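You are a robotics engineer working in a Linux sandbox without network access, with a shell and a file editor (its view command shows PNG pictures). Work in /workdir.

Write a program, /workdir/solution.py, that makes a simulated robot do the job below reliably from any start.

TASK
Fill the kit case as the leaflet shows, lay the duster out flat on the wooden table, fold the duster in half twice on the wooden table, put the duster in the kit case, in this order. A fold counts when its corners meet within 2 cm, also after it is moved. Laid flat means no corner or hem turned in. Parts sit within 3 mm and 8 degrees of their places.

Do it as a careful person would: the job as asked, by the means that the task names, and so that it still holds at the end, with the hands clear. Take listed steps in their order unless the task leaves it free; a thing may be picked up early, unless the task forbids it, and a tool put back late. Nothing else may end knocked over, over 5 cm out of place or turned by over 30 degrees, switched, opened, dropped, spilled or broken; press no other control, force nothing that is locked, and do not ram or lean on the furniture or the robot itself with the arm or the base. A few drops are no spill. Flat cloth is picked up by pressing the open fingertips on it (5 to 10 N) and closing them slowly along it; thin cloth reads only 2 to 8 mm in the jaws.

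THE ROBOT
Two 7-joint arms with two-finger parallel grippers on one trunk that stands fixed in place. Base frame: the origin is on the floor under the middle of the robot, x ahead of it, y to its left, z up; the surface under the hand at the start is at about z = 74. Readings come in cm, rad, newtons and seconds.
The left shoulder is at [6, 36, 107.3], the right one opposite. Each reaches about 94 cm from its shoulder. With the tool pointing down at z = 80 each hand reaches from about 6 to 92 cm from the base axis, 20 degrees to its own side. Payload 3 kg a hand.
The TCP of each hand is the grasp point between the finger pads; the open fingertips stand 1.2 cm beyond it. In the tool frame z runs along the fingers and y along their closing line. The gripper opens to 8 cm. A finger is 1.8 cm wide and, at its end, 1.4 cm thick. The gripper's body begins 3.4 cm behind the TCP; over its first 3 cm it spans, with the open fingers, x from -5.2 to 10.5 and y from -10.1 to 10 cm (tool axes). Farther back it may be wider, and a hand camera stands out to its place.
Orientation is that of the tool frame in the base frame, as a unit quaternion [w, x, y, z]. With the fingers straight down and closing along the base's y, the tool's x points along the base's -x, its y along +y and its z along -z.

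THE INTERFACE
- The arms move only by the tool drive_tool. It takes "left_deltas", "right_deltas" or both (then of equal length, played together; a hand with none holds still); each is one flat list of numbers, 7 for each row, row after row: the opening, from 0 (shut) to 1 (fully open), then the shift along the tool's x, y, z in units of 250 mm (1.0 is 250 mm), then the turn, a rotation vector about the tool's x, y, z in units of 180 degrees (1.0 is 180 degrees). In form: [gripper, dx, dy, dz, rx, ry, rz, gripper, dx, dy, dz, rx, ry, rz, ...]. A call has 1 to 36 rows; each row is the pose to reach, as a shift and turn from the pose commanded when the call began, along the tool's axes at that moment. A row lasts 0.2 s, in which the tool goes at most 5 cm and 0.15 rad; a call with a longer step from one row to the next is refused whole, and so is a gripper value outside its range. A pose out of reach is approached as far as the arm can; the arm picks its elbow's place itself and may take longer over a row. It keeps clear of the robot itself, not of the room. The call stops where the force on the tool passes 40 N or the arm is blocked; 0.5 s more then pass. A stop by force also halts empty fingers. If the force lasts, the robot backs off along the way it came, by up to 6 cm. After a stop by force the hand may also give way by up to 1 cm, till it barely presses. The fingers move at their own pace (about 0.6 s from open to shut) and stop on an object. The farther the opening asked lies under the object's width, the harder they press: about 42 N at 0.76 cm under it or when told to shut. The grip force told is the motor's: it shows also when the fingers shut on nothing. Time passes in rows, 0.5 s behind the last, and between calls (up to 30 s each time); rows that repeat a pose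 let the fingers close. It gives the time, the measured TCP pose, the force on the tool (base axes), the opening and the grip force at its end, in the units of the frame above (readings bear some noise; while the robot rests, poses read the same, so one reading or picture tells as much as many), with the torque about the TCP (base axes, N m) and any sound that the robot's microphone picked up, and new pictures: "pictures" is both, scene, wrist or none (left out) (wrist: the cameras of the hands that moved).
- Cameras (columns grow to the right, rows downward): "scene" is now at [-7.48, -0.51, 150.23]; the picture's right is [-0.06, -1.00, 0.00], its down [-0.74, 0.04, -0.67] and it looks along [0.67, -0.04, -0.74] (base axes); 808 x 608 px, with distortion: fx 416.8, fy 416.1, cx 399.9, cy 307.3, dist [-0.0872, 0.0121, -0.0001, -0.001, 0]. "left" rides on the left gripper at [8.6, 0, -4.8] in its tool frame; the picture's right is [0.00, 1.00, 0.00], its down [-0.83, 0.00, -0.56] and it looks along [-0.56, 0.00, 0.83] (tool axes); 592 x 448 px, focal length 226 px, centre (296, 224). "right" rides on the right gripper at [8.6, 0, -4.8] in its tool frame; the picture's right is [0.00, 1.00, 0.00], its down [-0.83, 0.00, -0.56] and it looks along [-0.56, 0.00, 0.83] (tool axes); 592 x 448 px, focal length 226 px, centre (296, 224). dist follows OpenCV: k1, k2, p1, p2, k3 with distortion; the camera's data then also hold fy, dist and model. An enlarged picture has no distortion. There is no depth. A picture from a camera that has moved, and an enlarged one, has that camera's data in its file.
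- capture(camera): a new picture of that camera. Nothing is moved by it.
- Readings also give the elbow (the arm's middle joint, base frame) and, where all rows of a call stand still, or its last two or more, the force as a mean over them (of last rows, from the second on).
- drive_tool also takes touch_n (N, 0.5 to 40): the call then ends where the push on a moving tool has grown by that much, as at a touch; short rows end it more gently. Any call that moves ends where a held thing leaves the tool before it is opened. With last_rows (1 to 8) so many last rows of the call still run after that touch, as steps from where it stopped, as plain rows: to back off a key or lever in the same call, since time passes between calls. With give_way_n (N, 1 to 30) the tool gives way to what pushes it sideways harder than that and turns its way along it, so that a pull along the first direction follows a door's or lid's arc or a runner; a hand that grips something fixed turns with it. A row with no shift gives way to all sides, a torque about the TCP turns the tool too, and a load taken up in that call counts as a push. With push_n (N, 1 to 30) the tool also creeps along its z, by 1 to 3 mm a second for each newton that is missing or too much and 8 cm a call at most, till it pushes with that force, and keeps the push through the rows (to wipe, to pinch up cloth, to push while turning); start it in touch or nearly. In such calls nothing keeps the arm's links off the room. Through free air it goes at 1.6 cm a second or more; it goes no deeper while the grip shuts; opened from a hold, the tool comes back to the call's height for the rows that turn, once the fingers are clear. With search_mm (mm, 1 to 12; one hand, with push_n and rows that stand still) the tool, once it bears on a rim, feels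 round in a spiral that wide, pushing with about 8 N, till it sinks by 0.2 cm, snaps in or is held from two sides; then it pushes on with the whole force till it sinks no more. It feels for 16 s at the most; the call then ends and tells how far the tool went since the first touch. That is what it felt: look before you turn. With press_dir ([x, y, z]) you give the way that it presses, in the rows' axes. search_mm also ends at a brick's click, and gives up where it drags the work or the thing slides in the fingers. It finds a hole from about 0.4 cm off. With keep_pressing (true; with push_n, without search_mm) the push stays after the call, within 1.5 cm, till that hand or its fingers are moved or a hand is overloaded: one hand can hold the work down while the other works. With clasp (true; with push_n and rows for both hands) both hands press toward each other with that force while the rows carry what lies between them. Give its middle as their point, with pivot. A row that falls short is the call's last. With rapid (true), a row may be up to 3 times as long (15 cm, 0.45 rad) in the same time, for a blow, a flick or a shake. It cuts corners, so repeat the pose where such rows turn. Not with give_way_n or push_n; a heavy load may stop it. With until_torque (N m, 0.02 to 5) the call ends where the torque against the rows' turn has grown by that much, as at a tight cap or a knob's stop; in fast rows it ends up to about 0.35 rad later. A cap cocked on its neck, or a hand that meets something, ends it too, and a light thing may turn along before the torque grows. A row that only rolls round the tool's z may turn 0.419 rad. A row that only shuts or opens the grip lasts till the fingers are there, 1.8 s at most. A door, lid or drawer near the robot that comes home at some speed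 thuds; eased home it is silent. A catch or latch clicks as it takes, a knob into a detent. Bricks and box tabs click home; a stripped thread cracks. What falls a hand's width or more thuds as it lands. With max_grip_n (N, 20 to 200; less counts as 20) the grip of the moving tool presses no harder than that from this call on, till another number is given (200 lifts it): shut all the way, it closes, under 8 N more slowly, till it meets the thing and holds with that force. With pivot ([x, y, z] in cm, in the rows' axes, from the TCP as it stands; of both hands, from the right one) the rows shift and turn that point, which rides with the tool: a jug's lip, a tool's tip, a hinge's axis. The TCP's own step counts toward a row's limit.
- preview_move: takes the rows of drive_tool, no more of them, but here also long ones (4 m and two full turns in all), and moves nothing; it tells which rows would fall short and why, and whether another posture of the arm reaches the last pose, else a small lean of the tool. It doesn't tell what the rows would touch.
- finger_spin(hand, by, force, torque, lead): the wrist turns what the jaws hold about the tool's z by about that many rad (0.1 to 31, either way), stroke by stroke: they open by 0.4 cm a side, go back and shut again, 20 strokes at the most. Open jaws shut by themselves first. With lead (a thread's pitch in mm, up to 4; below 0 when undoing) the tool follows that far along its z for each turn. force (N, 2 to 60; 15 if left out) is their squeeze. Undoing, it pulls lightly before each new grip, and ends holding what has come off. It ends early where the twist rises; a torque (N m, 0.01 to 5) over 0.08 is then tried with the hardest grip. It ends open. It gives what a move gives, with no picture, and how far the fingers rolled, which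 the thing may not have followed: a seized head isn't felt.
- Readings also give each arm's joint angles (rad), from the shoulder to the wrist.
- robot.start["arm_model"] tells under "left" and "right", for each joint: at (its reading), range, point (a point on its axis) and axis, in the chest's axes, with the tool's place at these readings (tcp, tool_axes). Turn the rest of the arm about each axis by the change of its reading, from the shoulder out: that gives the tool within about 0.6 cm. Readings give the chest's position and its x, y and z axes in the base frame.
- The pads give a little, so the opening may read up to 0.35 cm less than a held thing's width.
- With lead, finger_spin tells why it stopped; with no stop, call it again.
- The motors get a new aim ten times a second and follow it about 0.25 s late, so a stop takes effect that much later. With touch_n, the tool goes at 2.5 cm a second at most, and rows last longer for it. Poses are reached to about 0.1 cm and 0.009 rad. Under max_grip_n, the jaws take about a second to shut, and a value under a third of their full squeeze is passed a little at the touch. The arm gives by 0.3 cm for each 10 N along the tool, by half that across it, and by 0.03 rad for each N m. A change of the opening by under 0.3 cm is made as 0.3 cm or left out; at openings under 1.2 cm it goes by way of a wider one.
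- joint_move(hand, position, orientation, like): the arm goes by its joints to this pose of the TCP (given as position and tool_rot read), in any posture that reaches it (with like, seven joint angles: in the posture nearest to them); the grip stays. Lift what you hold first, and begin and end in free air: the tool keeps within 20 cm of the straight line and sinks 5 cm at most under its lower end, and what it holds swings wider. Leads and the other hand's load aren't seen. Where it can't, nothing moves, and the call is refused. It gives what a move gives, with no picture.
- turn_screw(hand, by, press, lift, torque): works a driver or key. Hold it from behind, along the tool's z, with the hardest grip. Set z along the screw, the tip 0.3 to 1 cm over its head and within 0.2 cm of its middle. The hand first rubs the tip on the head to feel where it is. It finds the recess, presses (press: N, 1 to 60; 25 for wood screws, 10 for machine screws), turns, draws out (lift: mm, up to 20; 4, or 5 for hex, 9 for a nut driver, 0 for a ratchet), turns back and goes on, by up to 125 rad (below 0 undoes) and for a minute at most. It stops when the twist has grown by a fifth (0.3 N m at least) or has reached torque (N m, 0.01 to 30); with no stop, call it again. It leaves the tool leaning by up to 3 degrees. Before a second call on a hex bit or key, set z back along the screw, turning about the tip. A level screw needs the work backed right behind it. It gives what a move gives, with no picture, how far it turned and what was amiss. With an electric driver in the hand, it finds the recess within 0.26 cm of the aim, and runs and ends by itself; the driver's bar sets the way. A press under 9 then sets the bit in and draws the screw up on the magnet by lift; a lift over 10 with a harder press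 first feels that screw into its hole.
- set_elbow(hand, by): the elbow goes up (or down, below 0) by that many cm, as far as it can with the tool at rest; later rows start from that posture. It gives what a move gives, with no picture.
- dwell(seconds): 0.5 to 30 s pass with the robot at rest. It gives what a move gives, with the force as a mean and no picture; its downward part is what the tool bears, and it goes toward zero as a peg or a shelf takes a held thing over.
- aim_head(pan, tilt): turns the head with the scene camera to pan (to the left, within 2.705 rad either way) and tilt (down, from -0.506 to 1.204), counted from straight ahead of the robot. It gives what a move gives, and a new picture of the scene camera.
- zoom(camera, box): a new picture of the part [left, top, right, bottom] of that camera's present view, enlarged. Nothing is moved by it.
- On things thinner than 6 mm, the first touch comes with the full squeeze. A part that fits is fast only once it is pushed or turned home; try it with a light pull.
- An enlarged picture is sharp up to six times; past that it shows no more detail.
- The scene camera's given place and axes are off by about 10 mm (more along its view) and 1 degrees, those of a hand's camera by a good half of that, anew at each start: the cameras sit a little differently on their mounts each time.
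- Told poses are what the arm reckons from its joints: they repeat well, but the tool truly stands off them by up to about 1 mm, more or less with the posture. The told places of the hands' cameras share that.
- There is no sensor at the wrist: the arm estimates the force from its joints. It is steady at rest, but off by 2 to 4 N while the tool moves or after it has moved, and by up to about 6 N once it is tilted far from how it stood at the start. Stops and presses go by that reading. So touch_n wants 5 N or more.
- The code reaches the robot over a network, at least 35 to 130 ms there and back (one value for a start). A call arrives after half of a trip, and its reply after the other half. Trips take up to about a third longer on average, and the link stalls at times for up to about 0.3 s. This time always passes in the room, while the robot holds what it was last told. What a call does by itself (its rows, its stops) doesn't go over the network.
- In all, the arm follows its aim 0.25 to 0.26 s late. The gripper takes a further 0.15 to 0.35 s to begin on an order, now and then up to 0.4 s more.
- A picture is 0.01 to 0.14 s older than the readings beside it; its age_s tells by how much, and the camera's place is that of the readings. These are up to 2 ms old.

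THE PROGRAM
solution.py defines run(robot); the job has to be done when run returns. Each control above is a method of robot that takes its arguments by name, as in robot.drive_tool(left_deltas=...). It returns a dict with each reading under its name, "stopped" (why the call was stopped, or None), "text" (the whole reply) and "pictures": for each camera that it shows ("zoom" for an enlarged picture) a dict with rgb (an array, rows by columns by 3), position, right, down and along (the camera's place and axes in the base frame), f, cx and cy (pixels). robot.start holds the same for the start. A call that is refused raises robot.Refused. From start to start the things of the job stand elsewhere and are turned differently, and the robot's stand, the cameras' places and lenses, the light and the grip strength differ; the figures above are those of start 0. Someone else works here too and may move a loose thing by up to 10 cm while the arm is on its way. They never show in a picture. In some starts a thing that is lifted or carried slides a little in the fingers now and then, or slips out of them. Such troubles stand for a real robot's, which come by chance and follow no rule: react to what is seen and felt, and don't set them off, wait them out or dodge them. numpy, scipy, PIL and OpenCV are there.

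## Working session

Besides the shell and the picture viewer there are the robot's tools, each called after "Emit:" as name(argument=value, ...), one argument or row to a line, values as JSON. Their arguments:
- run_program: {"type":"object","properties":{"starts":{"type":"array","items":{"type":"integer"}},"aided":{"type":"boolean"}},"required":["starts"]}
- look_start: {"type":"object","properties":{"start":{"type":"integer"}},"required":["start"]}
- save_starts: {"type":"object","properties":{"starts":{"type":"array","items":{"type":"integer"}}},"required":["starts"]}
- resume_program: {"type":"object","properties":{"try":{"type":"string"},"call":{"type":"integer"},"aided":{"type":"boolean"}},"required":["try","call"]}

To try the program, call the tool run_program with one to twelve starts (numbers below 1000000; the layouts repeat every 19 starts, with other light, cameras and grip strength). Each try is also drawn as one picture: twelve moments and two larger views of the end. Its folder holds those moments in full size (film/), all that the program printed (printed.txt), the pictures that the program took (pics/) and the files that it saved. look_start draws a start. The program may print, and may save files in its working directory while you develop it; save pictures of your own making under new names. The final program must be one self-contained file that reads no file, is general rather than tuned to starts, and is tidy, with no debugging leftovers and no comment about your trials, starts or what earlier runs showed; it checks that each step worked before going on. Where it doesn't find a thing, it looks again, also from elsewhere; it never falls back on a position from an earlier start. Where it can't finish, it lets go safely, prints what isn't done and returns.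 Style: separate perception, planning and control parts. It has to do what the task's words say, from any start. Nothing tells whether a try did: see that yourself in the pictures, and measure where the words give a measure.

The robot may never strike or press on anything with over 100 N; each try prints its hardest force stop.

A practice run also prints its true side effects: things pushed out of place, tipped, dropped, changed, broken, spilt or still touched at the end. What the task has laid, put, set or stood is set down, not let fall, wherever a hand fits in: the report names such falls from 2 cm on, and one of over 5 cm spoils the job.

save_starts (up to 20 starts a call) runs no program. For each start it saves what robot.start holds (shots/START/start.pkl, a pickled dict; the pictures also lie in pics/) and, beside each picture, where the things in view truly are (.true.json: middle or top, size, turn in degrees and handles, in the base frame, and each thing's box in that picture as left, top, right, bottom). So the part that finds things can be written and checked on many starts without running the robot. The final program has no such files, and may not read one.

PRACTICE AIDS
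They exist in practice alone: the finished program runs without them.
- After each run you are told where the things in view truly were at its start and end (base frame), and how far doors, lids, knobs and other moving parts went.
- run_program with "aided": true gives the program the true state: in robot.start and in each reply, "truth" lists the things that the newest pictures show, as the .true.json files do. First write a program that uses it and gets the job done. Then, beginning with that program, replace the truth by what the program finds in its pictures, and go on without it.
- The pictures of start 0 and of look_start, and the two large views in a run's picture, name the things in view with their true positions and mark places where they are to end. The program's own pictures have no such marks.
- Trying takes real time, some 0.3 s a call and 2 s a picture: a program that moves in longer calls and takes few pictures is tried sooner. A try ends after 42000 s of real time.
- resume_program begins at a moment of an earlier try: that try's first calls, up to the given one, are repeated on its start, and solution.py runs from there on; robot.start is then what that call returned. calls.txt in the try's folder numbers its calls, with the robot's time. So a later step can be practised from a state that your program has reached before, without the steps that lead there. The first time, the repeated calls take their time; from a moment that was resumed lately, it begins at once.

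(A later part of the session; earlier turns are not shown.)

```bash
cd /workdir && cat src/d_table.py src/e_sheet.py src/g_room.py
```

```text
LEAFLET_WIDTH, LEAFLET_HEIGHT, LEAFLET_DEPTH, LEAFLET_LEAN = 42.0, 26.5, 19.5, 27.0
WOOD = np.float32([160, 125, 85])    # the table's colour, to which pictures are balanced


def hues(rgb):
    """Colour without brightness."""
    return np.log((rgb[..., [0, 2]] + 4) / (rgb[..., [1]] + 4))


def wood_gains(picture):
    """The gains that give the table in this picture its standard colour."""
    rgb = cv2.blur(picture.rgb, (5, 5))[::3, ::3].reshape(-1, 3)
    hue = hues(rgb)
    brown = (hue[:, 0] > 0.1) & (hue[:, 0] < 0.5) & (hue[:, 1] < -0.18) & (hue[:, 1] > -0.8)
    return WOOD / np.median(rgb[brown], axis=0) if brown.sum() > 200 else np.ones(3)


def is_wood(rgb):
    return np.all(np.abs(hues(rgb) - hues(WOOD)) < [0.11, 0.2], axis=-1) & (brightness(rgb) > 55)


class Table:
    """The edges of the table top, and the foot of the leaflet that stands on it."""

    def __init__(self, pictures):
        plans = [Plan(picture, (10, -100), (130, 80), TABLE_Z, 0.3) for picture in pictures]
        wood = np.any([is_wood(plan.rgb) & plan.seen for plan in plans], axis=0)
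        wood = ndimage.binary_opening(wood, iterations=3)
        wood &= largest_patch(ndimage.binary_dilation(wood, iterations=10))
        places = plans[0].places
        rows, columns = (np.flatnonzero(wood.sum(axis) > 40) for axis in (1, 0))
        self.found = len(rows) > 100 and len(columns) > 300
        if not self.found:
            return
        self.front = places[int(np.percentile(wood[:, columns].argmax(0), 60)), 0, 0]
        self.back = places[rows[-1], 0, 0]
        self.right, self.left = places[0, columns[[0, -1]], 1]
        paper = sum(plan.seen * (brightness(plan.rgb) > 135) * (np.abs(hues(plan.rgb)[..., 1]) < 0.17)
                    for plan in plans) / np.maximum(sum(plan.seen * 1.0 for plan in plans), 1)
        self.leaflet, match = self.match_leaflet(plans[0], paper * self.holds(places, 1.0))
        self.found = match > 0.3

    def holds(self, points, margin=0.0):
        low, high = np.array([self.front, self.right]), np.array([self.back, self.left])
        return np.all((points[..., :2] > low + margin) & (points[..., :2] < high - margin), axis=-1)

    @staticmethod
    def match_leaflet(plan, paper):
        """The right and left end of the straight edge at which the paper begins, and the match."""
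        best = (0.0, None)
        x, y = np.meshgrid(*[np.arange(-24, 24.1, plan.cell)] * 2, indexing="ij")
        for slant in np.arange(-30, 31, 1.5):
            back = heading(slant)
            behind, along = x * back[0] + y * back[1], np.abs(y * back[0] - x * back[1])
            strip = (behind > 0) & (behind < 2) & (along < LEAFLET_WIDTH / 2)
            before = (behind < 0) & (behind > -2) & (along < LEAFLET_WIDTH / 2)
            kernel = np.float32(strip / strip.sum() - before / before.sum())
            scores = cv2.filter2D(np.float32(paper), -1, kernel, borderType=cv2.BORDER_CONSTANT)
            if scores.max() > best[0]:
                middle = plan.places[np.unravel_index(scores.argmax(), scores.shape)] - 0.5 * back
                best = (scores.max(), middle + np.outer([-0.5, 0.5], perp(back)) * LEAFLET_WIDTH)
        return best[1], best[0]

    def clear_to(self, right, left):
        """How far back the table is bare of the leaflet between these two values of y."""
        foot = np.linspace(*self.leaflet, 43)
        return min([self.back, *foot[(foot[:, 1] > right) & (foot[:, 1] < left), 0]])


DUSTER_SIDE = 33.3
OUTLINE_STEP = 0.25


class Tip:
    """A convex corner of the duster's outline; `crisp` if two hems lie flat and meet in it."""

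    def __init__(self, index, place, angle, inward, runs=(0.0, 0.0), crisp=False):
        self.index, self.place, self.angle, self.inward = index, place, angle, inward
        self.runs, self.crisp = runs, crisp


class Sheet:
    """The duster's outline as it is seen from above."""

    def __init__(self, plan, threshold=0.2):
        self.low, self.cell = plan.low, plan.cell
        blue = cv2.GaussianBlur(blueness(plan.rgb), (0, 0), 1) * plan.seen
        mask = ndimage.binary_opening(blue > threshold, iterations=2)
        mask = ndimage.binary_fill_holes(largest_patch(mask, blue > 0.33))
        self.area = mask.sum() * self.cell ** 2
        self.found = self.area > 60
        if not self.found:
            return
        self.cut = not ndimage.binary_erosion(plan.seen, iterations=3)[mask].all()
        self.middle = plan.places[mask].mean(0)
        self.inside = self.cell * np.where(mask, ndimage.distance_transform_edt(mask) - 0.5,
                                           0.5 - ndimage.distance_transform_edt(~mask))
        self.outline = self.trace(mask)
        self.tips = self.find_tips()

    def trace(self, mask):
        """Evenly spaced points round the mask, counter-clockwise."""
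        contours = cv2.findContours(np.uint8(mask), cv2.RETR_EXTERNAL, cv2.CHAIN_APPROX_NONE)[0]
        ring = self.low + self.cell * max(contours, key=len)[:, 0, ::-1]
        if cv2.contourArea(np.float32(ring), True) < 0:
            ring = ring[::-1]
        ring = ndimage.uniform_filter1d(ring, 3, axis=0, mode="wrap")
        way = np.r_[0, np.cumsum(np.linalg.norm(np.diff(ring, axis=0), axis=1))]
        steps = np.arange(0, way[-1], OUTLINE_STEP)
        return np.stack([np.interp(steps, way, ring[:, k]) for k in (0, 1)], 1)

    def depth(self, points):
        """How far points lie inside the outline."""
        cells = (np.asarray(points, float)[..., :2] - self.low) / self.cell
        return ndimage.map_coordinates(self.inside, np.moveaxis(np.atleast_2d(cells), -1, 0),
                                       order=1, cval=-9.0)

    def stretch(self, first, count):
        return self.outline[(first + np.sign(count) * np.arange(abs(count) + 1)) % len(self.outline)]

    @staticmethod
    def bulge(line):
        """How far a stretch of the outline strays from its chord."""
        return float(np.abs((line - line[0]) @ perp(unit(line[-1] - line[0]))).max())

    def straight_run(self, index, way):
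        count = 8
        while count < 150 and self.bulge(self.stretch(index, way * (count + 4))) < 0.8:
            count += 4
        return count * OUTLINE_STEP

    def find_tips(self, span=12):
        ahead, behind = (np.roll(self.outline, k, 0) - self.outline for k in (-span, span))
        angles = np.degrees(np.arctan2(behind[:, 1], behind[:, 0])
                            - np.arctan2(ahead[:, 1], ahead[:, 0])) % 360
        sharpest = ndimage.minimum_filter1d(angles, 2 * span + 1, mode="wrap")
        return [Tip(i, self.outline[i], angles[i], heading(bearing(ahead[i]) + angles[i] / 2),
                    (self.straight_run(i, -1), self.straight_run(i, 1)), self.is_crisp(i))
                for i in np.flatnonzero((angles == sharpest) & (angles < 140))]

    def is_crisp(self, index):
        sides = [self.stretch(index + 4 * way, 28 * way) for way in (-1, 1)]
        ways = [unit(side[-6:].mean(0) - side[:6].mean(0)) for side in sides]
        across = [side @ perp(way) for side, way in zip(sides, ways)]
        if max(np.abs(values - values.mean()).max() for values in across) > 0.19 or abs(
                ways[0] @ ways[1]) > 0.3:
            return False
        apex = np.linalg.solve([perp(way) for way in ways], [values.mean() for values in across])
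        return dist(apex, self.outline[index]) < 0.55

    def tip_near(self, point):
        return min(self.tips, key=lambda tip: dist(tip.place, point[:2]))

    def tip_at(self, index):
        """Any point of the outline, treated as a tip."""
        index %= len(self.outline)
        along = unit(self.stretch(index, 8)[-1] - self.stretch(index, -8)[-1])
        return Tip(index, self.outline[index], 180.0, perp(along))

    def quadrilateral(self):
        """The corners of the four straight lines that most of the outline follows.

        They run counter-clockwise from the far right one.
        """
        box = cv2.boxPoints(cv2.minAreaRect(np.float32(self.outline)))
        angles = wrap(bearing(box[1] - box[0]), 90) + np.array([0.0, 90, 180, 270])
        offsets = (self.outline @ heading(angles)).max(0)
        for _ in range(3):
            side = (self.outline @ heading(angles) - offsets).argmax(1)
            fit = optimize.least_squares(
                lambda q: np.r_[(self.outline * heading(q[4:][side]).T).sum(1) - q[side],
                                (q[4:] - angles) / 20],
                [*offsets, *angles], loss="soft_l1", f_scale=0.2).x
            offsets, angles = fit[:4], fit[4:]
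        return np.array([np.linalg.solve(heading(angles[[k - 1, k]]).T, offsets[[k - 1, k]])
                         for k in range(4)])

    def sides(self):
        corners = self.quadrilateral()
        return np.linalg.norm(corners - np.roll(corners, 1, 0), axis=1)

    def shortfall(self):
        """How far the outline falls short of the duster's full spread, at its worst."""
        corners = self.quadrilateral()
        rim = np.linspace(corners, np.roll(corners, 1, 0), 20).reshape(-1, 2)
        return float(max(-self.depth(rim).min(), (DUSTER_SIDE - self.sides().min()) * 0.6))

    def reach(self, start, way):
        """How far the outline lies from a point inside it, in the direction `way`."""
        lengths = np.arange(0, 50, 0.05)
        return float(lengths[np.argmax(self.depth(start + np.outer(lengths, way)) < 0)])

    def middle_line(self):
        """For the duster folded once, its hems toward the robot: the middles of its crease and hems.

        None if the outline isn't that of a half.
        """
        corners, sides = self.quadrilateral(), self.sides()
        if sides[1::2].min() < DUSTER_SIDE - 1.5 or np.abs(sides[::2] - DUSTER_SIDE / 2).max() > 1.6:
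            return None
        crease, hem = corners[:2].mean(0), corners[2:].mean(0)
        out = unit(hem - crease)
        beyond = min(self.reach(hem - out * 4 + perp(out) * aside, out) for aside in (-4.6, 4.6)) - 4
        return crease, hem + out * beyond

    def is_quarter(self):
        """Whether the outline is that of the duster neatly folded twice."""
        return bool(np.all(np.abs(self.sides() - DUSTER_SIDE / 2) < 1.6))


# =====================================================================================
# Planning
# =====================================================================================
# A step is a dict that gives a pose for one hand or for both.

SHOULDER = {hand: np.array([6.0, 36.0 * SIDE[hand], 107.3]) for hand in HANDS}
WRIST_MIDDLE = {"left": -50.0, "right": 45.0}    # the middle of each wrist's range of yaw
FULL_OPENING = 8.0


def box_points(low, high, spacing=1.2):
    """Points all over the faces of a box."""
    ticks = [np.linspace(a, b, int(np.ceil((b - a) / spacing)) + 1) for a, b in zip(low, high)]
    points = np.stack(np.meshgrid(*ticks), -1).reshape(-1, 3)
    return points[np.any((points == low) | (points == high), axis=1)]


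HAND_BODY = np.vstack([
    box_points((-2.3, -10.2, -5.0), (2.3, 10.2, -3.4)),
    box_points((-3.2, -10.2, -10.2), (3.2, 10.2, -5.0)),
    box_points((-5.2, -2.0, -8.6), (-2.0, 2.0, -4.4)),
    box_points((3.0, -1.7, -7.6), (11.0, 1.7, -3.4)),
    [[5 * np.cos(a), 5 * np.sin(a), z] for a in np.arange(0, 6.2, 0.4) for z in range(-26, -10, 3)]])
FINGER = np.vstack([box_points((-0.9, 0.0, -1.0), (0.9, 1.4, FINGERTIP), 0.5),
                    box_points((-1.05, 0.6, -3.4), (1.05, 2.5, -1.0), 0.6)])


def finger_points(opening):
    finger = FINGER + [0, opening / 2, 0]
    return np.vstack([finger, finger * [1, -1, 1]])


def resting(pose, opening, z):
    """The pose, raised or lowered so that the fingers reach down to z."""
    return pose.shifted(UP * (z - pose.place(finger_points(opening))[:, 2].min()))


def wrist_turn(hand, pose):
    """The pose's yaw, counted from the middle of the wrist's range."""
    return wrap(pose.yaw - bearing(pose.position - SHOULDER[hand]) - WRIST_MIDDLE[hand])


def unwound(hand, pose):
    """The same pose, its yaw told as the wrist reaches it."""
    middle = bearing(pose.position - SHOULDER[hand]) + WRIST_MIDDLE[hand]
    return Pose(pose.position, middle + wrist_turn(hand, pose), *pose.angles[1:])


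def arm_stretch(hand, pose):
    """The distance from the shoulder to the wrist: 20 with the arm folded, 72 with it straight."""
    x, y, z = (pose.place([0, 0, -20.7]) - SHOULDER[hand]) @ pose.axes
    return float(np.hypot(np.hypot(x, y) - 8.8, z))


def reaches(hand, pose):
    return 23 < arm_stretch(hand, pose) < 70.5 and abs(wrist_turn(hand, pose)) < 152


def pulled_into_reach(hand, pose):
    """The pose, shifted toward the shoulder as far as the arm needs."""
    back = at(unit((SHOULDER[hand] - pose.position)[:2]), 0)
    while arm_stretch(hand, pose) > 69 and dist(pose.position[:2], SHOULDER[hand][:2]) > 40:
        pose = pose.shifted(back)
    return pose


def leaned_into_reach(hand, pose):
    """The pose, leaning toward the shoulder or away from it as far as the arm needs."""
    axis = np.cross(UP, SHOULDER[hand] - pose.position) * np.sign(arm_stretch(hand, pose) - 45)
    for lean in range(0, 37, 2):
        leaned = pose.turned(axis, lean)
        if 24.5 < arm_stretch(hand, leaned) < 69:
            break
    return leaned


def interpolated(start, steps, length, turn):
    """Steps from `start` on that are at most `length` cm and `turn` degrees apart."""
    fine = []
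    for step in steps:
        legs = {hand: (unwound(hand, start[hand]), unwound(hand, step.get(hand, start[hand])))
                for hand in start}
        count = 1 + int(max(max(dist(a.position, b.position) / length,
                                (0.3 * np.abs(a.angles - b.angles).sum()
                                 + 0.7 * dist(a.angles, b.angles)) / turn) for a, b in legs.values()))
        fine += [{hand: a.toward(b, (k + 1) / count) for hand, (a, b) in legs.items()}
                 for k in range(count)]
        start = fine[-1]
    return fine


class Solid:
    """A convex obstacle, given by points on its faces and their outward normals."""

    def __init__(self, faces):
        self.normals = np.array([unit(normal) for _, normal in faces])
        self.offsets = np.array([point @ unit(normal) for point, normal in faces])

    @staticmethod
    def box(middle, half, yaw=0.0):
        axes = about(UP, yaw).T
        return Solid([(middle + sign * axes[k] * half[k], sign * axes[k])
                      for k in range(3) for sign in (-1, 1)])

    def distance(self, points):
        return float((points @ self.normals.T - self.offsets).max(1).min())


class Post:
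    """An upright cylinder as an obstacle."""

    def __init__(self, place, radius, top):
        self.place, self.radius, self.top = np.array(place[:2], float), radius, top

    def distance(self, points):
        out = np.linalg.norm(points[:, :2] - self.place, axis=1) - self.radius
        return float(np.maximum(out, points[:, 2] - self.top).min())


def fixtures(table):
    """The leaflet, and the wall that runs along the table's right edge."""
    right, left = (at(end, TABLE_Z) for end in table.leaflet)
    along = unit(left - right)
    back = np.cross(along, UP)
    face = -back * np.cos(np.radians(LEAFLET_LEAN)) + UP * np.sin(np.radians(LEAFLET_LEAN))
    leaflet = Solid([(right, face), (right, -along), (left, along),
                     (right + back * LEAFLET_DEPTH, back), (right + UP * LEAFLET_HEIGHT, UP)])
    return [leaflet, Solid([(np.array([0, table.right, 0]), [0, 1, 0])])]


def case_solids(case):
    """The case's three free walls and its rack."""
    (x, y), rim = CASE_HALF - 0.2, RIM_Z - TABLE_Z
    boxes = [((-x, 0), (0.3, y, rim)), ((0, y), (x, 0.3, rim)), ((0, -y), (x, 0.3, rim)),
             ((RACK_LOW + RACK_HIGH) / 2, (*(RACK_HIGH - RACK_LOW) / 2 + 0.4, RACK_Z - TABLE_Z))]
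    return [Solid.box(case.place(middle, TABLE_Z), half, case.yaw) for middle, half in boxes]


def clearance(obstacles, pose, opening):
    """How near a hand comes to the obstacles, or its body to the table."""
    body = pose.place(HAND_BODY)
    points = np.vstack([body, pose.place(finger_points(opening))])
    return min([body[:, 2].min() - TABLE_Z] + [obstacle.distance(points) for obstacle in obstacles])


def arm_line(hand, pose):
    """Points along the forearm and the wrist, with the elbow up."""
    shoulder, top = SHOULDER[hand], pose.place([0, 0, -20.7])
    inward = (shoulder - top) @ pose.axes
    wrist = top + pose.axes[:, :2] @ unit(inward[:2]) * 8.8
    way, length = unit(wrist - shoulder), min(dist(wrist, shoulder), 71.9)
    along = (32.7 ** 2 - 39.3 ** 2 + length ** 2) / (2 * length)
    elbow = shoulder + way * along + unit(UP - way * way[2]) * np.sqrt(max(32.7 ** 2 - along ** 2, 0))
    return np.vstack([np.linspace(elbow, wrist, 12), np.linspace(wrist, top, 3),
                      pose.place([[0, 0, z] for z in (-25, -15)])])


def arms_gap(step):
    """The room left between the two arms."""
    lines = [arm_line(hand, step[hand]) for hand in HANDS]
    left, right = (step[hand].place(HAND_BODY[::3]) for hand in HANDS)
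    return float(min(spatial.distance.cdist(*lines).min() - 13,
                     spatial.distance.cdist(left, right).min() - 0.5,
                     spatial.distance.cdist(left, lines[1]).min() - 7,
                     spatial.distance.cdist(right, lines[0]).min() - 7))


def is_free(obstacles, step, opening=0.0):
    """Whether the hands reach a step, clear of the room and of each other."""
    return (all(reaches(hand, pose) and clearance(obstacles, pose, opening) > 0.5
                for hand, pose in step.items()) and (len(step) < 2 or arms_gap(step) > 1.0))
```

```bash
cd /workdir && cat src/h_plan_duster.py src/k_arms.py
```

```text
PINCH_Z = TABLE_Z + FINGERTIP + 0.2
HALF_FOLD = DUSTER_SIDE / 2


def cheapest(choices):
    """The things of (cost, thing) pairs, the cheapest first."""
    return [thing for _, thing in sorted(choices, key=lambda choice: choice[0])]


class Pinch:
    """Where open fingertips close on the cloth: pressed on it, or with no `push`, from either side of it."""

    def __init__(self, site, yaw, pitch, opening, push=7.0):
        tips = Pose((0, 0, 0), yaw, pitch).place([0, 0, FINGERTIP])
        self.pose = resting(Pose(at(site, 0) - tips, yaw, pitch), opening, TABLE_Z + 0.15)
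        self.opening, self.push = opening, push

    def fingertips(self):
        """The corners of the two fingertips' ends."""
        half = self.opening / 2
        return self.pose.place([[[x, side * y, FINGERTIP] for x in (-0.9, 0.9) for y in (half, half + 1.4)]
                                for side in (-1, 1)])


def poses_of(pinches):
    return {hand: pinch.pose for hand, pinch in pinches.items()}


class Pair:
    """Two hands that hold the duster between them, and move as one."""

    def __init__(self, step):
        across = (step["left"].position - step["right"].position)[:2]
        self.middle = (step["left"].position + step["right"].position)[:2] / 2
        self.span = float(np.linalg.norm(across))
        self.turn = wrap(bearing(across) - 90)
        self.angles = {hand: unwound(hand, step[hand]).angles - [self.turn, 0, 0] for hand in HANDS}

    def eased(self, share, lean):
        """The pair with its hands turned along the held edge by a share, and leaning toward the robot."""
        pair = copy.copy(self)
        pair.angles = {hand: np.array([yaw - share * wrap(yaw, 180), -lean * np.sign(heading(yaw)[0]), 0])
                       for hand, (yaw, _, _) in self.angles.items()}
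        return pair

    def step(self, middle, z, span=None, turn=0.0):
        half = heading(90 + turn) * (self.span if span is None else span) / 2
        return {hand: leaned_into_reach(hand, Pose(at(middle + SIDE[hand] * half, z),
                                                   *self.angles[hand] + [turn, 0, 0]))
                for hand in HANDS}

    def can_turn(self, middle, turn=0.0):
        """Whether both wrists get to this turn without unwinding."""
        return all(abs(self.angles[hand][0] + turn - WRIST_MIDDLE[hand]
                       - bearing(pose.position - SHOULDER[hand])) < 150
                   for hand, pose in self.step(middle, 100, None, turn).items())

    def swing(self, middle, low, high, turn=0.0):
        """Steps that lift the duster straight up to `low`, then carry and turn it on the way up."""
        return [self.step(self.middle + (middle - self.middle) * share, low + (high - low) * share ** 0.7,
                          None, self.turn + (turn - self.turn) * share) for share in np.linspace(0, 1, 6)]


def landed(step):
    """The step with the hands so low that their fingers can just open."""
    return {hand: resting(pose, 7.0, TABLE_Z + 0.45) for hand, pose in step.items()}


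class Spread:
    """A plan to hold the duster up taut by two tips, and to draw it down on the table.

    Its lower edge lands at x = `first`, and the hands end at x = `last`.
    """

    def __init__(self, pinches, pair, lane, first, last, drop):
        self.pinches, self.pair, self.lane, self.first, self.last = pinches, pair, lane, first, last
        self.way = np.sign(last - first)
        self.touch_z = PINCH_Z + drop
        self.hang = np.array([min(first, last) + (12 if self.way > 0 else 20), lane])

    def lift(self):
        return Pair(poses_of(self.pinches)).swing(self.hang, 90, self.touch_z + 2.5)

    def stretched(self):
        pair = Pair(poses_of(self.pinches))
        return pair.step(self.hang, self.touch_z + 2.5, min(pair.span + 14, 44))

    def lay(self, span):
        first, last, way, z = self.first, self.last, self.way, self.touch_z
        slope = np.linspace((first + way * 3.5, z - 2), (last - way * 1.5, PINCH_Z + 1.5), 4)
        steps = [self.pair.step((x, self.lane + max(span - 31, 0) / 2), height, span)
                 for x, height in ((first, z + 2.5), (first + way * 0.5, z), *slope, (last, PINCH_Z))]
        return steps[:-1] + [landed(steps[-1])]


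class Fold:
    """A plan to lift the duster by its middle line, and to lay it down doubled round `centre`.

    The hanging halves are drawn in over the table's front edge, which brushes both backward.
    Where they bend on to the table, the layers shift against each other; so the hands lean
    forward, and bend them as much the other way.
    """
    LEAN = 72

    def __init__(self, pinches, front, centre, stretch, parting):
        self.pinches, self.front, self.centre = pinches, front, centre
        self.parting = parting       # how far the fingers open as they push the crease over
        self.pair = Pair(poses_of(pinches))
        self.pair.span += stretch
        self.gathered = max(pinch.opening for pinch in pinches.values()) / 2

    def leaning(self, x, z):
        """A step in which the hands lean as far as the table and their reach let them."""
        upright = self.pair.step(np.array([x, self.centre[1]]), z)
        for lean in range(self.LEAN, -1, -3):
            step = {hand: pose.turned([0, 1, 0], lean) for hand, pose in upright.items()}
            if all(clearance([], pose, 0.0) > 0.8 and arm_stretch(hand, pose) < 70 for hand, pose in step.items()):
                break
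        return step

    def lift(self):
        z = PINCH_Z + HALF_FOLD - self.gathered + 3.2
        return self.pair.swing(np.array([self.front + 5, self.centre[1]]), z, z) + [
            self.leaning(self.front + x, z) for x in (2, -0.5)]

    def lay(self):
        z = PINCH_Z + HALF_FOLD - self.gathered - 3.5
        end = self.centre + [HALF_FOLD / 2 - self.gathered + 0.7, 0]
        places = [(self.front - 0.5, z), (self.front + 4, z),
                  *np.linspace((self.front + 9, z), (end[0], PINCH_Z + 0.9), 6)[:-1]]
        return [self.leaning(*place) for place in places] + [landed(self.pair.step(end, PINCH_Z))]


def hems(sheet):
    """(cost, tip, tip) of the stretches of the outline that may be hems, counter-clockwise."""
    ends = [sheet.tip_at(tip.index + way * int(run / OUTLINE_STEP - 3))
            for tip in sheet.tips if tip.crisp for way, run in zip((-1, 1), tip.runs)]
    ends = [end for end in ends if dist(end.place, sheet.tip_near(end.place).place) > 4]
    found = []
    for a, b in itertools.permutations(sheet.tips + ends, 2):
        length, count = dist(a.place, b.place), (b.index - a.index) % len(sheet.outline)
        crisp = a.crisp + b.crisp
        if (DUSTER_SIDE - (14 if crisp else 7) < length < DUSTER_SIDE + 2.5
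                and count * OUTLINE_STEP < 1.4 * length):
            blunt = sum(np.clip(tip.angle - 95, 0, 45) + max(75 - tip.angle, 0) / 2 for tip in (a, b))
            found.append((abs(length - DUSTER_SIDE) * (0.5 if crisp else 1) + blunt / 12 - 6 * crisp
                          + sheet.bulge(sheet.stretch(a.index, count)), a, b))
    return found


def likely_corners(sheet):
    """The tips: first those that stand out like the duster's own corners and lie near the robot."""
    return cheapest((max(tip.angle, 90) - 40 * tip.crisp - 4 * np.clip(min(tip.runs), 10, 20)
                     - 2 * dist(tip.place, sheet.middle) + tip.place[0], tip) for tip in sheet.tips)


def kite_flank(sheet, head):
    """The point on the side of the trailing end, after the duster was dragged by `head`."""
    spokes = sheet.outline - head.place
    reach = np.linalg.norm(spokes, axis=1)
    aside = np.abs(spokes @ perp(unit(spokes[reach.argmax()])))
    return sheet.tip_at(int(np.where(reach > min(DUSTER_SIDE, reach.max() - 3), aside, -1).argmax()))


class DusterPlanner:
    """Works out where the hands take the duster, and where they lay it down."""

    def __init__(self, table, case):
        self.table, self.case = table, case
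        self.obstacles = fixtures(table) + case_solids(case) + [
            Solid.box(case.place([ROW_X, 0], TABLE_Z), [3.0, 10.0, 9.3], case.yaw)]
        self.case_side = case.place([CASE_HALF, CASE_HALF * [-1, 1]])[:, 1].max()
        self.lane = max(self.case_side + 20, 0.0)
        self.refused = []            # (hand, pose) of pinches that the arms couldn't get to

    def allows(self, pinches):
        """Whether the hands fit at these pinches, with their fingertips on the table."""
        step = poses_of(pinches)
        if any(hand in step and dist(step[hand].position, pose.position) < 2
               and dist(step[hand].axes, pose.axes) < 0.15 for hand, pose in self.refused):
            return False
        return (all(self.table.holds(pinch.fingertips(), -0.3).all()
                    and is_free(self.obstacles, {hand: pinch.pose}, pinch.opening)
                    for hand, pinch in pinches.items())
                and (len(step) < 2 or min(arms_gap({hand: pose.raised_to(z) for hand, pose in step.items()})
                                          for z in (PINCH_Z, 90)) > 0.6))

    def pinches(self, hand, sheet, tip):
        """(cost, pinch) of the ways to take a tip: best across it, else along one of its edges."""
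        half = np.radians(tip.angle / 2)
        depth = np.clip(3.3 / np.tan(half) - 0.9, 1.4, 4.0)
        ways = [(abs(skew) / 12, skew, depth, 0.55 * np.sign(skew) * np.sin(2 * half)) for skew in (0, -15, 15)]
        if tip.angle < 125:
            along = 2.8 + 1.4 / np.tan(2 * half)
            ways += [(4.0, side * (90 - tip.angle / 2), along * np.cos(half) + 1.4 * np.sin(half),
                      side * (along * np.sin(half) - 1.4 * np.cos(half))) for side in (-1, 1)]
        choices = []
        for (cost, skew, inside, aside), flip in itertools.product(ways, (0, 180)):
            site = tip.place + tip.inward * inside - perp(tip.inward) * aside
            tries = ((more + abs(pitch) / 12, Pinch(site + tip.inward * more, bearing(tip.inward) + skew + flip,
                                                    pitch, 5.0))
                     for more in (0, 1, 2, 3.5, 5) for pitch in (0, -12, 12, -24, 24))
            choices += itertools.islice(((cost + more + (wrist_turn(hand, pinch.pose) / 120) ** 2, pinch)
                                         for more, pinch in tries if self.allows({hand: pinch})), 1)
        for _, pinch in choices:
            if max(sheet.depth(corners).max() for corners in pinch.fingertips()) < 0.1:
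                pinch.push = 0.0
        return choices

    def drag(self, hand):
        """Steps that hang the duster from one hand and draw it out along the table, to the left."""
        x, y = self.table.front + 16, np.clip(self.case_side + 10, -16, self.table.left - 52)
        places = ((x, y, 123), (x, y + 3, 118), (x, y + 24, 94), (x, y + 45, PINCH_Z + 1))
        if hand == "right":
            places = ((x, self.lane - 5, 100), (x, self.lane + 10, PINCH_Z + 2))
        return [{hand: leaned_into_reach(hand, Pose(place, WRIST_MIDDLE[hand]))} for place in places]

    def spread(self, sheet, a, b, is_hem):
        """The best plan to spread the duster from two tips, or None.

        A hem is laid with the same face up if that can be done, since turning it over twists its corners.
        """
        rated = []
        for behind, tips in ((False, (a, b)), (True, (b, a))):
            turn = wrap(bearing(tips[0].place - tips[1].place) - 90)
            choices = (self.pinches(hand, sheet, tip) if abs(turn) < 115 else [] for hand, tip in zip(HANDS, tips))
            for (first, left), (second, right) in itertools.product(*choices):
                askew = sum(abs(wrap(pinch.pose.yaw - turn)) for pinch in (left, right))
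                rated.append((first + second + (turn / 70) ** 2 + askew / 120 + 3 * (behind and is_hem),
                              ({"left": left, "right": right}, behind and is_hem)))
        middle, across = (self.table.front + 14, self.lane + 4), perp(unit(b.place - a.place))
        options = list(itertools.islice(
            ((pinches, away) for pinches, away in cheapest(rated)
             if Pair(poses_of(pinches)).can_turn(middle) and self.allows(pinches)), 10))
        plans = (self.fit_spread(pinches, away, abs((Pair(poses_of(pinches)).middle - a.place) @ across))
                 for pinches, away in options + [(pinches, False) for pinches, away in options[:3] if away])
        return next(filter(None, plans), None)

    def fit_spread(self, pinches, away, inset):
        """The plan that lays the duster between the table's edge and the leaflet, or None."""
        pair, front, inset = Pair(poses_of(pinches)), self.table.front, np.clip(inset, 1.2, 3.0)
        for ease, lane in itertools.product(((0, 0), (0.5, 0), (1, 0), (1, 12), (1, 22)),
                                            self.lane + np.array([0, 4, 8])):
            back = self.table.clear_to(lane - 19, lane + 19) - 0.7
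            margin = np.clip(back - front - DUSTER_SIDE - 0.5, 1.7, 3.5)
            first, last = min(back, front + 42), front + margin + inset
            if away:
                first, last = front - 4, front + margin + DUSTER_SIDE - inset
            plan = Spread(pinches, pair.eased(*ease), lane, first, last, DUSTER_SIDE - inset)
            steps = plan.lay(DUSTER_SIDE - 2.5)
            if all(plan.pair.can_turn(np.array([x, lane])) and is_free(self.obstacles, step, 7.0)
                   for x, step in ((last, steps[-1]), (first, steps[0]))):
                return plan
        return None

    def fit_fold(self, pinches, centre, half_width, stretch, parting):
        """The plan that lays the doubled duster round `centre`, if it and the hands have room there."""
        plan = Fold(pinches, self.table.front, centre, stretch, parting)
        if (centre[1] - half_width > self.case_side + 1.5 and plan.pair.can_turn(centre)
                and all(is_free(self.obstacles, step, 3.0) for step in plan.lift()[-3:] + plan.lay())):
            return plan
        return None

    def first_fold(self, corners):
        """The plan for the flat duster with these corners, or None."""
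        right, left = (corners[0] + corners[3]) / 2, (corners[1] + corners[2]) / 2
        across = unit(left - right)
        pinches = {hand: Pinch(end - SIDE[hand] * across * 1.3, bearing(-SIDE[hand] * across), 0, 5.5)
                   for hand, end in (("left", left), ("right", right))}
        for x, y in itertools.product((14, 12.5, 16), (4, 7, 10, 1, 13)) if self.allows(pinches) else ():
            centre = np.array([self.table.front + x, self.lane + y])
            if all(self.second_fold(centre + [HALF_FOLD / 2 + off, 0.8], centre - [HALF_FOLD / 2 - off, 0])
                   for off in (-1, 1)):
                plan = self.fit_fold(pinches, centre, HALF_FOLD, 0.0, 3.0)
                if plan:
                    return plan
        return None

    def second_fold(self, crease, hem):
        """The plan for the strip, from the middles of its crease and of its hems, or None.

        The hands lean outward, so that their fingertips bite with an edge and gather both layers.
        """
        inward = unit(crease - hem)
        for lean in (18, 14, 10):
            pinches = {"left": Pinch(hem + inward * 1.7, bearing(inward), -18, FULL_OPENING, 10.0),
                       "right": Pinch(crease - inward * 1.55, bearing(-inward), -lean, 6.8, 10.0)}
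            for x, y in itertools.product((15, 13.5), (2, 5, -1, 8)) if self.allows(pinches) else ():
                centre = np.array([self.table.front + x, self.lane + y])
                plan = self.fit_fold(pinches, centre, HALF_FOLD / 2 + 3, 0.8, FULL_OPENING)
                if plan:
                    return plan
        return None

    def stack_pinch(self, square):
        """The right hand's pinch from either side of the folded duster's four corners, or None."""
        corners = square.quadrilateral()
        inward = unit(corners[0] - corners[2])
        along, across = square.outline @ inward, square.outline @ perp(inward)
        for depth in along.min() + np.arange(3.8, 2.0, -0.05):
            tip = across[along < depth]
            if np.ptp(tip) < FULL_OPENING - 0.5:
                break
        site = inward * (depth - 0.9) + perp(inward) * (tip.min() + tip.max()) / 2
        pinch = Pinch(site, bearing(inward), 0, FULL_OPENING, 0.0)
        return pinch if self.allows({"right": pinch}) else None

    def stow(self, pinch):
        """Steps that hang the folded duster from its corners, and steps that lay it along the tray's diagonal.

        The hand leans toward the cloth as far as this hangs down, so that it doesn't work loose.
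        """
        start, inward = pinch.pose, at(heading(pinch.pose.yaw), 0)
        lift = [Pose(start.position + inward * along + UP * up, start.yaw, pitch)
                for along, up, pitch in ((2, 6, 25), (7, 14, 45), (14, 25, 50))]
        middle, yaw = self.case.place(TRAY_MIDDLE, TRAY_Z), self.case.yaw + 45
        lay = [Pose(middle - at(heading(yaw), 0) * along + UP * up, yaw, pitch) for along, up, pitch in (
            (-8.5, 26, 50), (-8.5, 21, 50), (-3, 16, 45), (3.3, 9.5, 30), (9.1, 3, 10), (9.1, 1.5, 3))]
        return [[{"right": leaned_into_reach("right", pose)} for pose in poses] for poses in (lift + lay[:1], lay[1:])]


# =====================================================================================
# Control
# =====================================================================================

class Unfinished(Exception):
    """A part of the job can't be done."""


class Arms:
    """Moves the hands through steps in the base frame and keeps the latest readings."""
    ROWS, ROW_TURN = 36, 7.2

    def __init__(self, robot):
        self.robot = robot
        self.readings = dict(robot.start)
        self.opening = {hand: self.width(hand) for hand in HANDS}
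        self.obstacles = []
        self.stopped = None

    def pose(self, hand):
        return unwound(hand, Pose.read(self.readings, hand))

    def poses(self, hands=HANDS):
        return {hand: self.pose(hand) for hand in hands}

    def width(self, hand):
        return self.readings[hand + "_gripper_width"]

    def force(self, hand):
        return np.array(self.readings[hand + "_ft_force"])

    def is_at(self, step):
        return all(dist(self.pose(hand).position, pose.position) < 1.2
                   and np.linalg.norm(turn_between(self.pose(hand).axes, pose.axes)) < 0.06
                   for hand, pose in step.items())

    def deltas(self, rows, openings):
        """The robot's form of steps, each with an opening for every hand."""
        deltas = {}
        for hand, now in self.poses(rows[0]).items():
            turn, deltas[hand + "_deltas"] = np.zeros(3), []
            for row, opening in zip(rows, openings):
                turn = continued(turn, turn_between(now.axes, row[hand].axes))
                deltas[hand + "_deltas"] += map(float, (
                    np.clip(opening[hand] / FULL_OPENING, 0, 1),
                    *(row[hand].position - now.position) @ now.axes / 25, *turn / np.pi))
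        return deltas

    def send(self, rows, openings, **options):
        """Drives through short steps in one call; True unless it is stopped."""
        self.readings.update(self.robot.drive_tool(pictures="none", **self.deltas(rows, openings), **options))
        self.opening.update(openings[-1])
        self.stopped = self.readings["stopped"]
        return not self.stopped

    def move(self, *steps, pace=4.5, opening=None, **options):
        """Takes the hands through steps, `pace` cm a row; True if they arrive.

        The jaws go to `opening`, which may be a dict with a value for each hand.
        """
        hands = [hand for hand in HANDS if any(hand in step for step in steps)]
        for hand in hands:
            self.lift_elbow(hand)
        grip = {hand: self.opening[hand] if opening is None else opening for hand in hands}
        if isinstance(opening, dict):
            grip = {hand: opening[hand] for hand in hands}
        rows = interpolated(self.poses(hands), steps, pace, self.ROW_TURN)
        batches = (rows[first:first + self.ROWS] for first in range(0, len(rows), self.ROWS))
        return all(self.send(batch, [grip] * len(batch), **options) and self.is_at(batch[-1])
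                   for batch in batches)

    def can_follow(self, steps):
        """Whether the way through these steps is clear of the room, and the robot can take it."""
        samples = interpolated(self.poses(), steps, 6.0, 20.0)[1:]
        moving = {hand for step in steps for hand in step}
        if any(arms_gap(step) < 0.5 or min(clearance(self.obstacles, step[hand], 0.0) for hand in moving) < 0.3
               for step in samples):
            return False
        rows = interpolated(self.poses(), steps, 40.0, 70.0)[:self.ROWS]
        try:
            reply = self.robot.preview_move(**self.deltas(rows, [self.opening] * len(rows)))
        except self.robot.Refused:
            return False
        return "fall short" not in reply["text"]

    def travel(self, goal, onward=(), opening=None):
        """Takes hands through free air to a step, one first if need be, provided they can go onward."""
        routes = [[goal]] + [[{hand: goal[hand]}, goal] for hand in goal if len(goal) > 1]
        route = next((route for route in routes if self.can_follow([*route, *onward])), None)
        return route is not None and self.move(*route, opening=opening)

    def lift_elbow(self, hand):
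        """Brings an elbow back up that has wandered aside, so that it stays clear of the room."""
        pose = self.pose(hand)
        aside = perp(unit((pose.place([0, 0, -20.7]) - SHOULDER[hand])[:2]))
        if pose.position[2] > 81 and abs((self.readings[hand + "_elbow"] - SHOULDER[hand])[:2] @ aside) > 9:
            with contextlib.suppress(self.robot.Refused):
                self.readings.update(self.robot.set_elbow(hand=hand, by=20))

    def untangle(self, hand, pose):
        """Takes an arm by its joints to a pose, with the elbow up and the wrist unwound."""
        azimuth = np.radians(bearing(pose.position - SHOULDER[hand])) * -SIDE[hand]
        roll = azimuth + np.radians(unwound(hand, pose).yaw) * SIDE[hand]
        x, y, z, w = Rotation.from_matrix(pose.axes).as_quat()
        with contextlib.suppress(self.robot.Refused):
            self.readings.update(self.robot.joint_move(
                hand=hand, position=pose.position.tolist(), orientation=[w, x, y, z],
                like=[azimuth, -0.5, 0.0, 2.5, 0.0, 1.1, roll]))

    def jaws(self, hands, opening, rows=1, **options):
        """Opens or shuts the fingers, evenly over so many rows."""
        return self.send([self.poses(hands)] * rows,
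                         [{hand: self.opening[hand] + (opening - self.opening[hand]) * (k + 1) / rows
                           for hand in hands} for k in range(rows)], **options)

    def shift(self, hands, shift, **options):
        return self.move({hand: self.pose(hand).shifted(shift) for hand in hands}, **options)

    def rise(self, hands, z, **options):
        """Lifts those hands straight up that are lower than z."""
        low = {hand: leaned_into_reach(hand, pose.raised_to(z)) for hand, pose in self.poses(hands).items()
               if pose.position[2] < z - 0.5}
        return not low or self.move(low, **options)


class Eyes:
    """Takes pictures with the hands' cameras, corrected for their mounts and colour casts."""

    def __init__(self, robot):
        self.robot = robot
        self.mount = {hand: np.zeros(6) for hand in HANDS}
        self.gains = {}

    def corrected(self, hand, data):
        picture = Picture.read(data).remounted(self.mount[hand])
        return picture.tinted(self.gains.setdefault(hand, wood_gains(picture)))

    def look(self, hand):
        return self.corrected(hand, self.robot.capture(camera=hand)["pictures"][hand])

    def enlarge(self, hand, picture, points, margin):
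        """An enlarged picture of the points and their surroundings, which the present `picture` shows."""
        around = np.vstack([points + at(heading(angle) * margin * 1.4, 0) for angle in range(45, 360, 90)])
        return self.corrected(hand, self.robot.zoom(camera=hand, box=picture.box_round(around))["pictures"]["zoom"])
```

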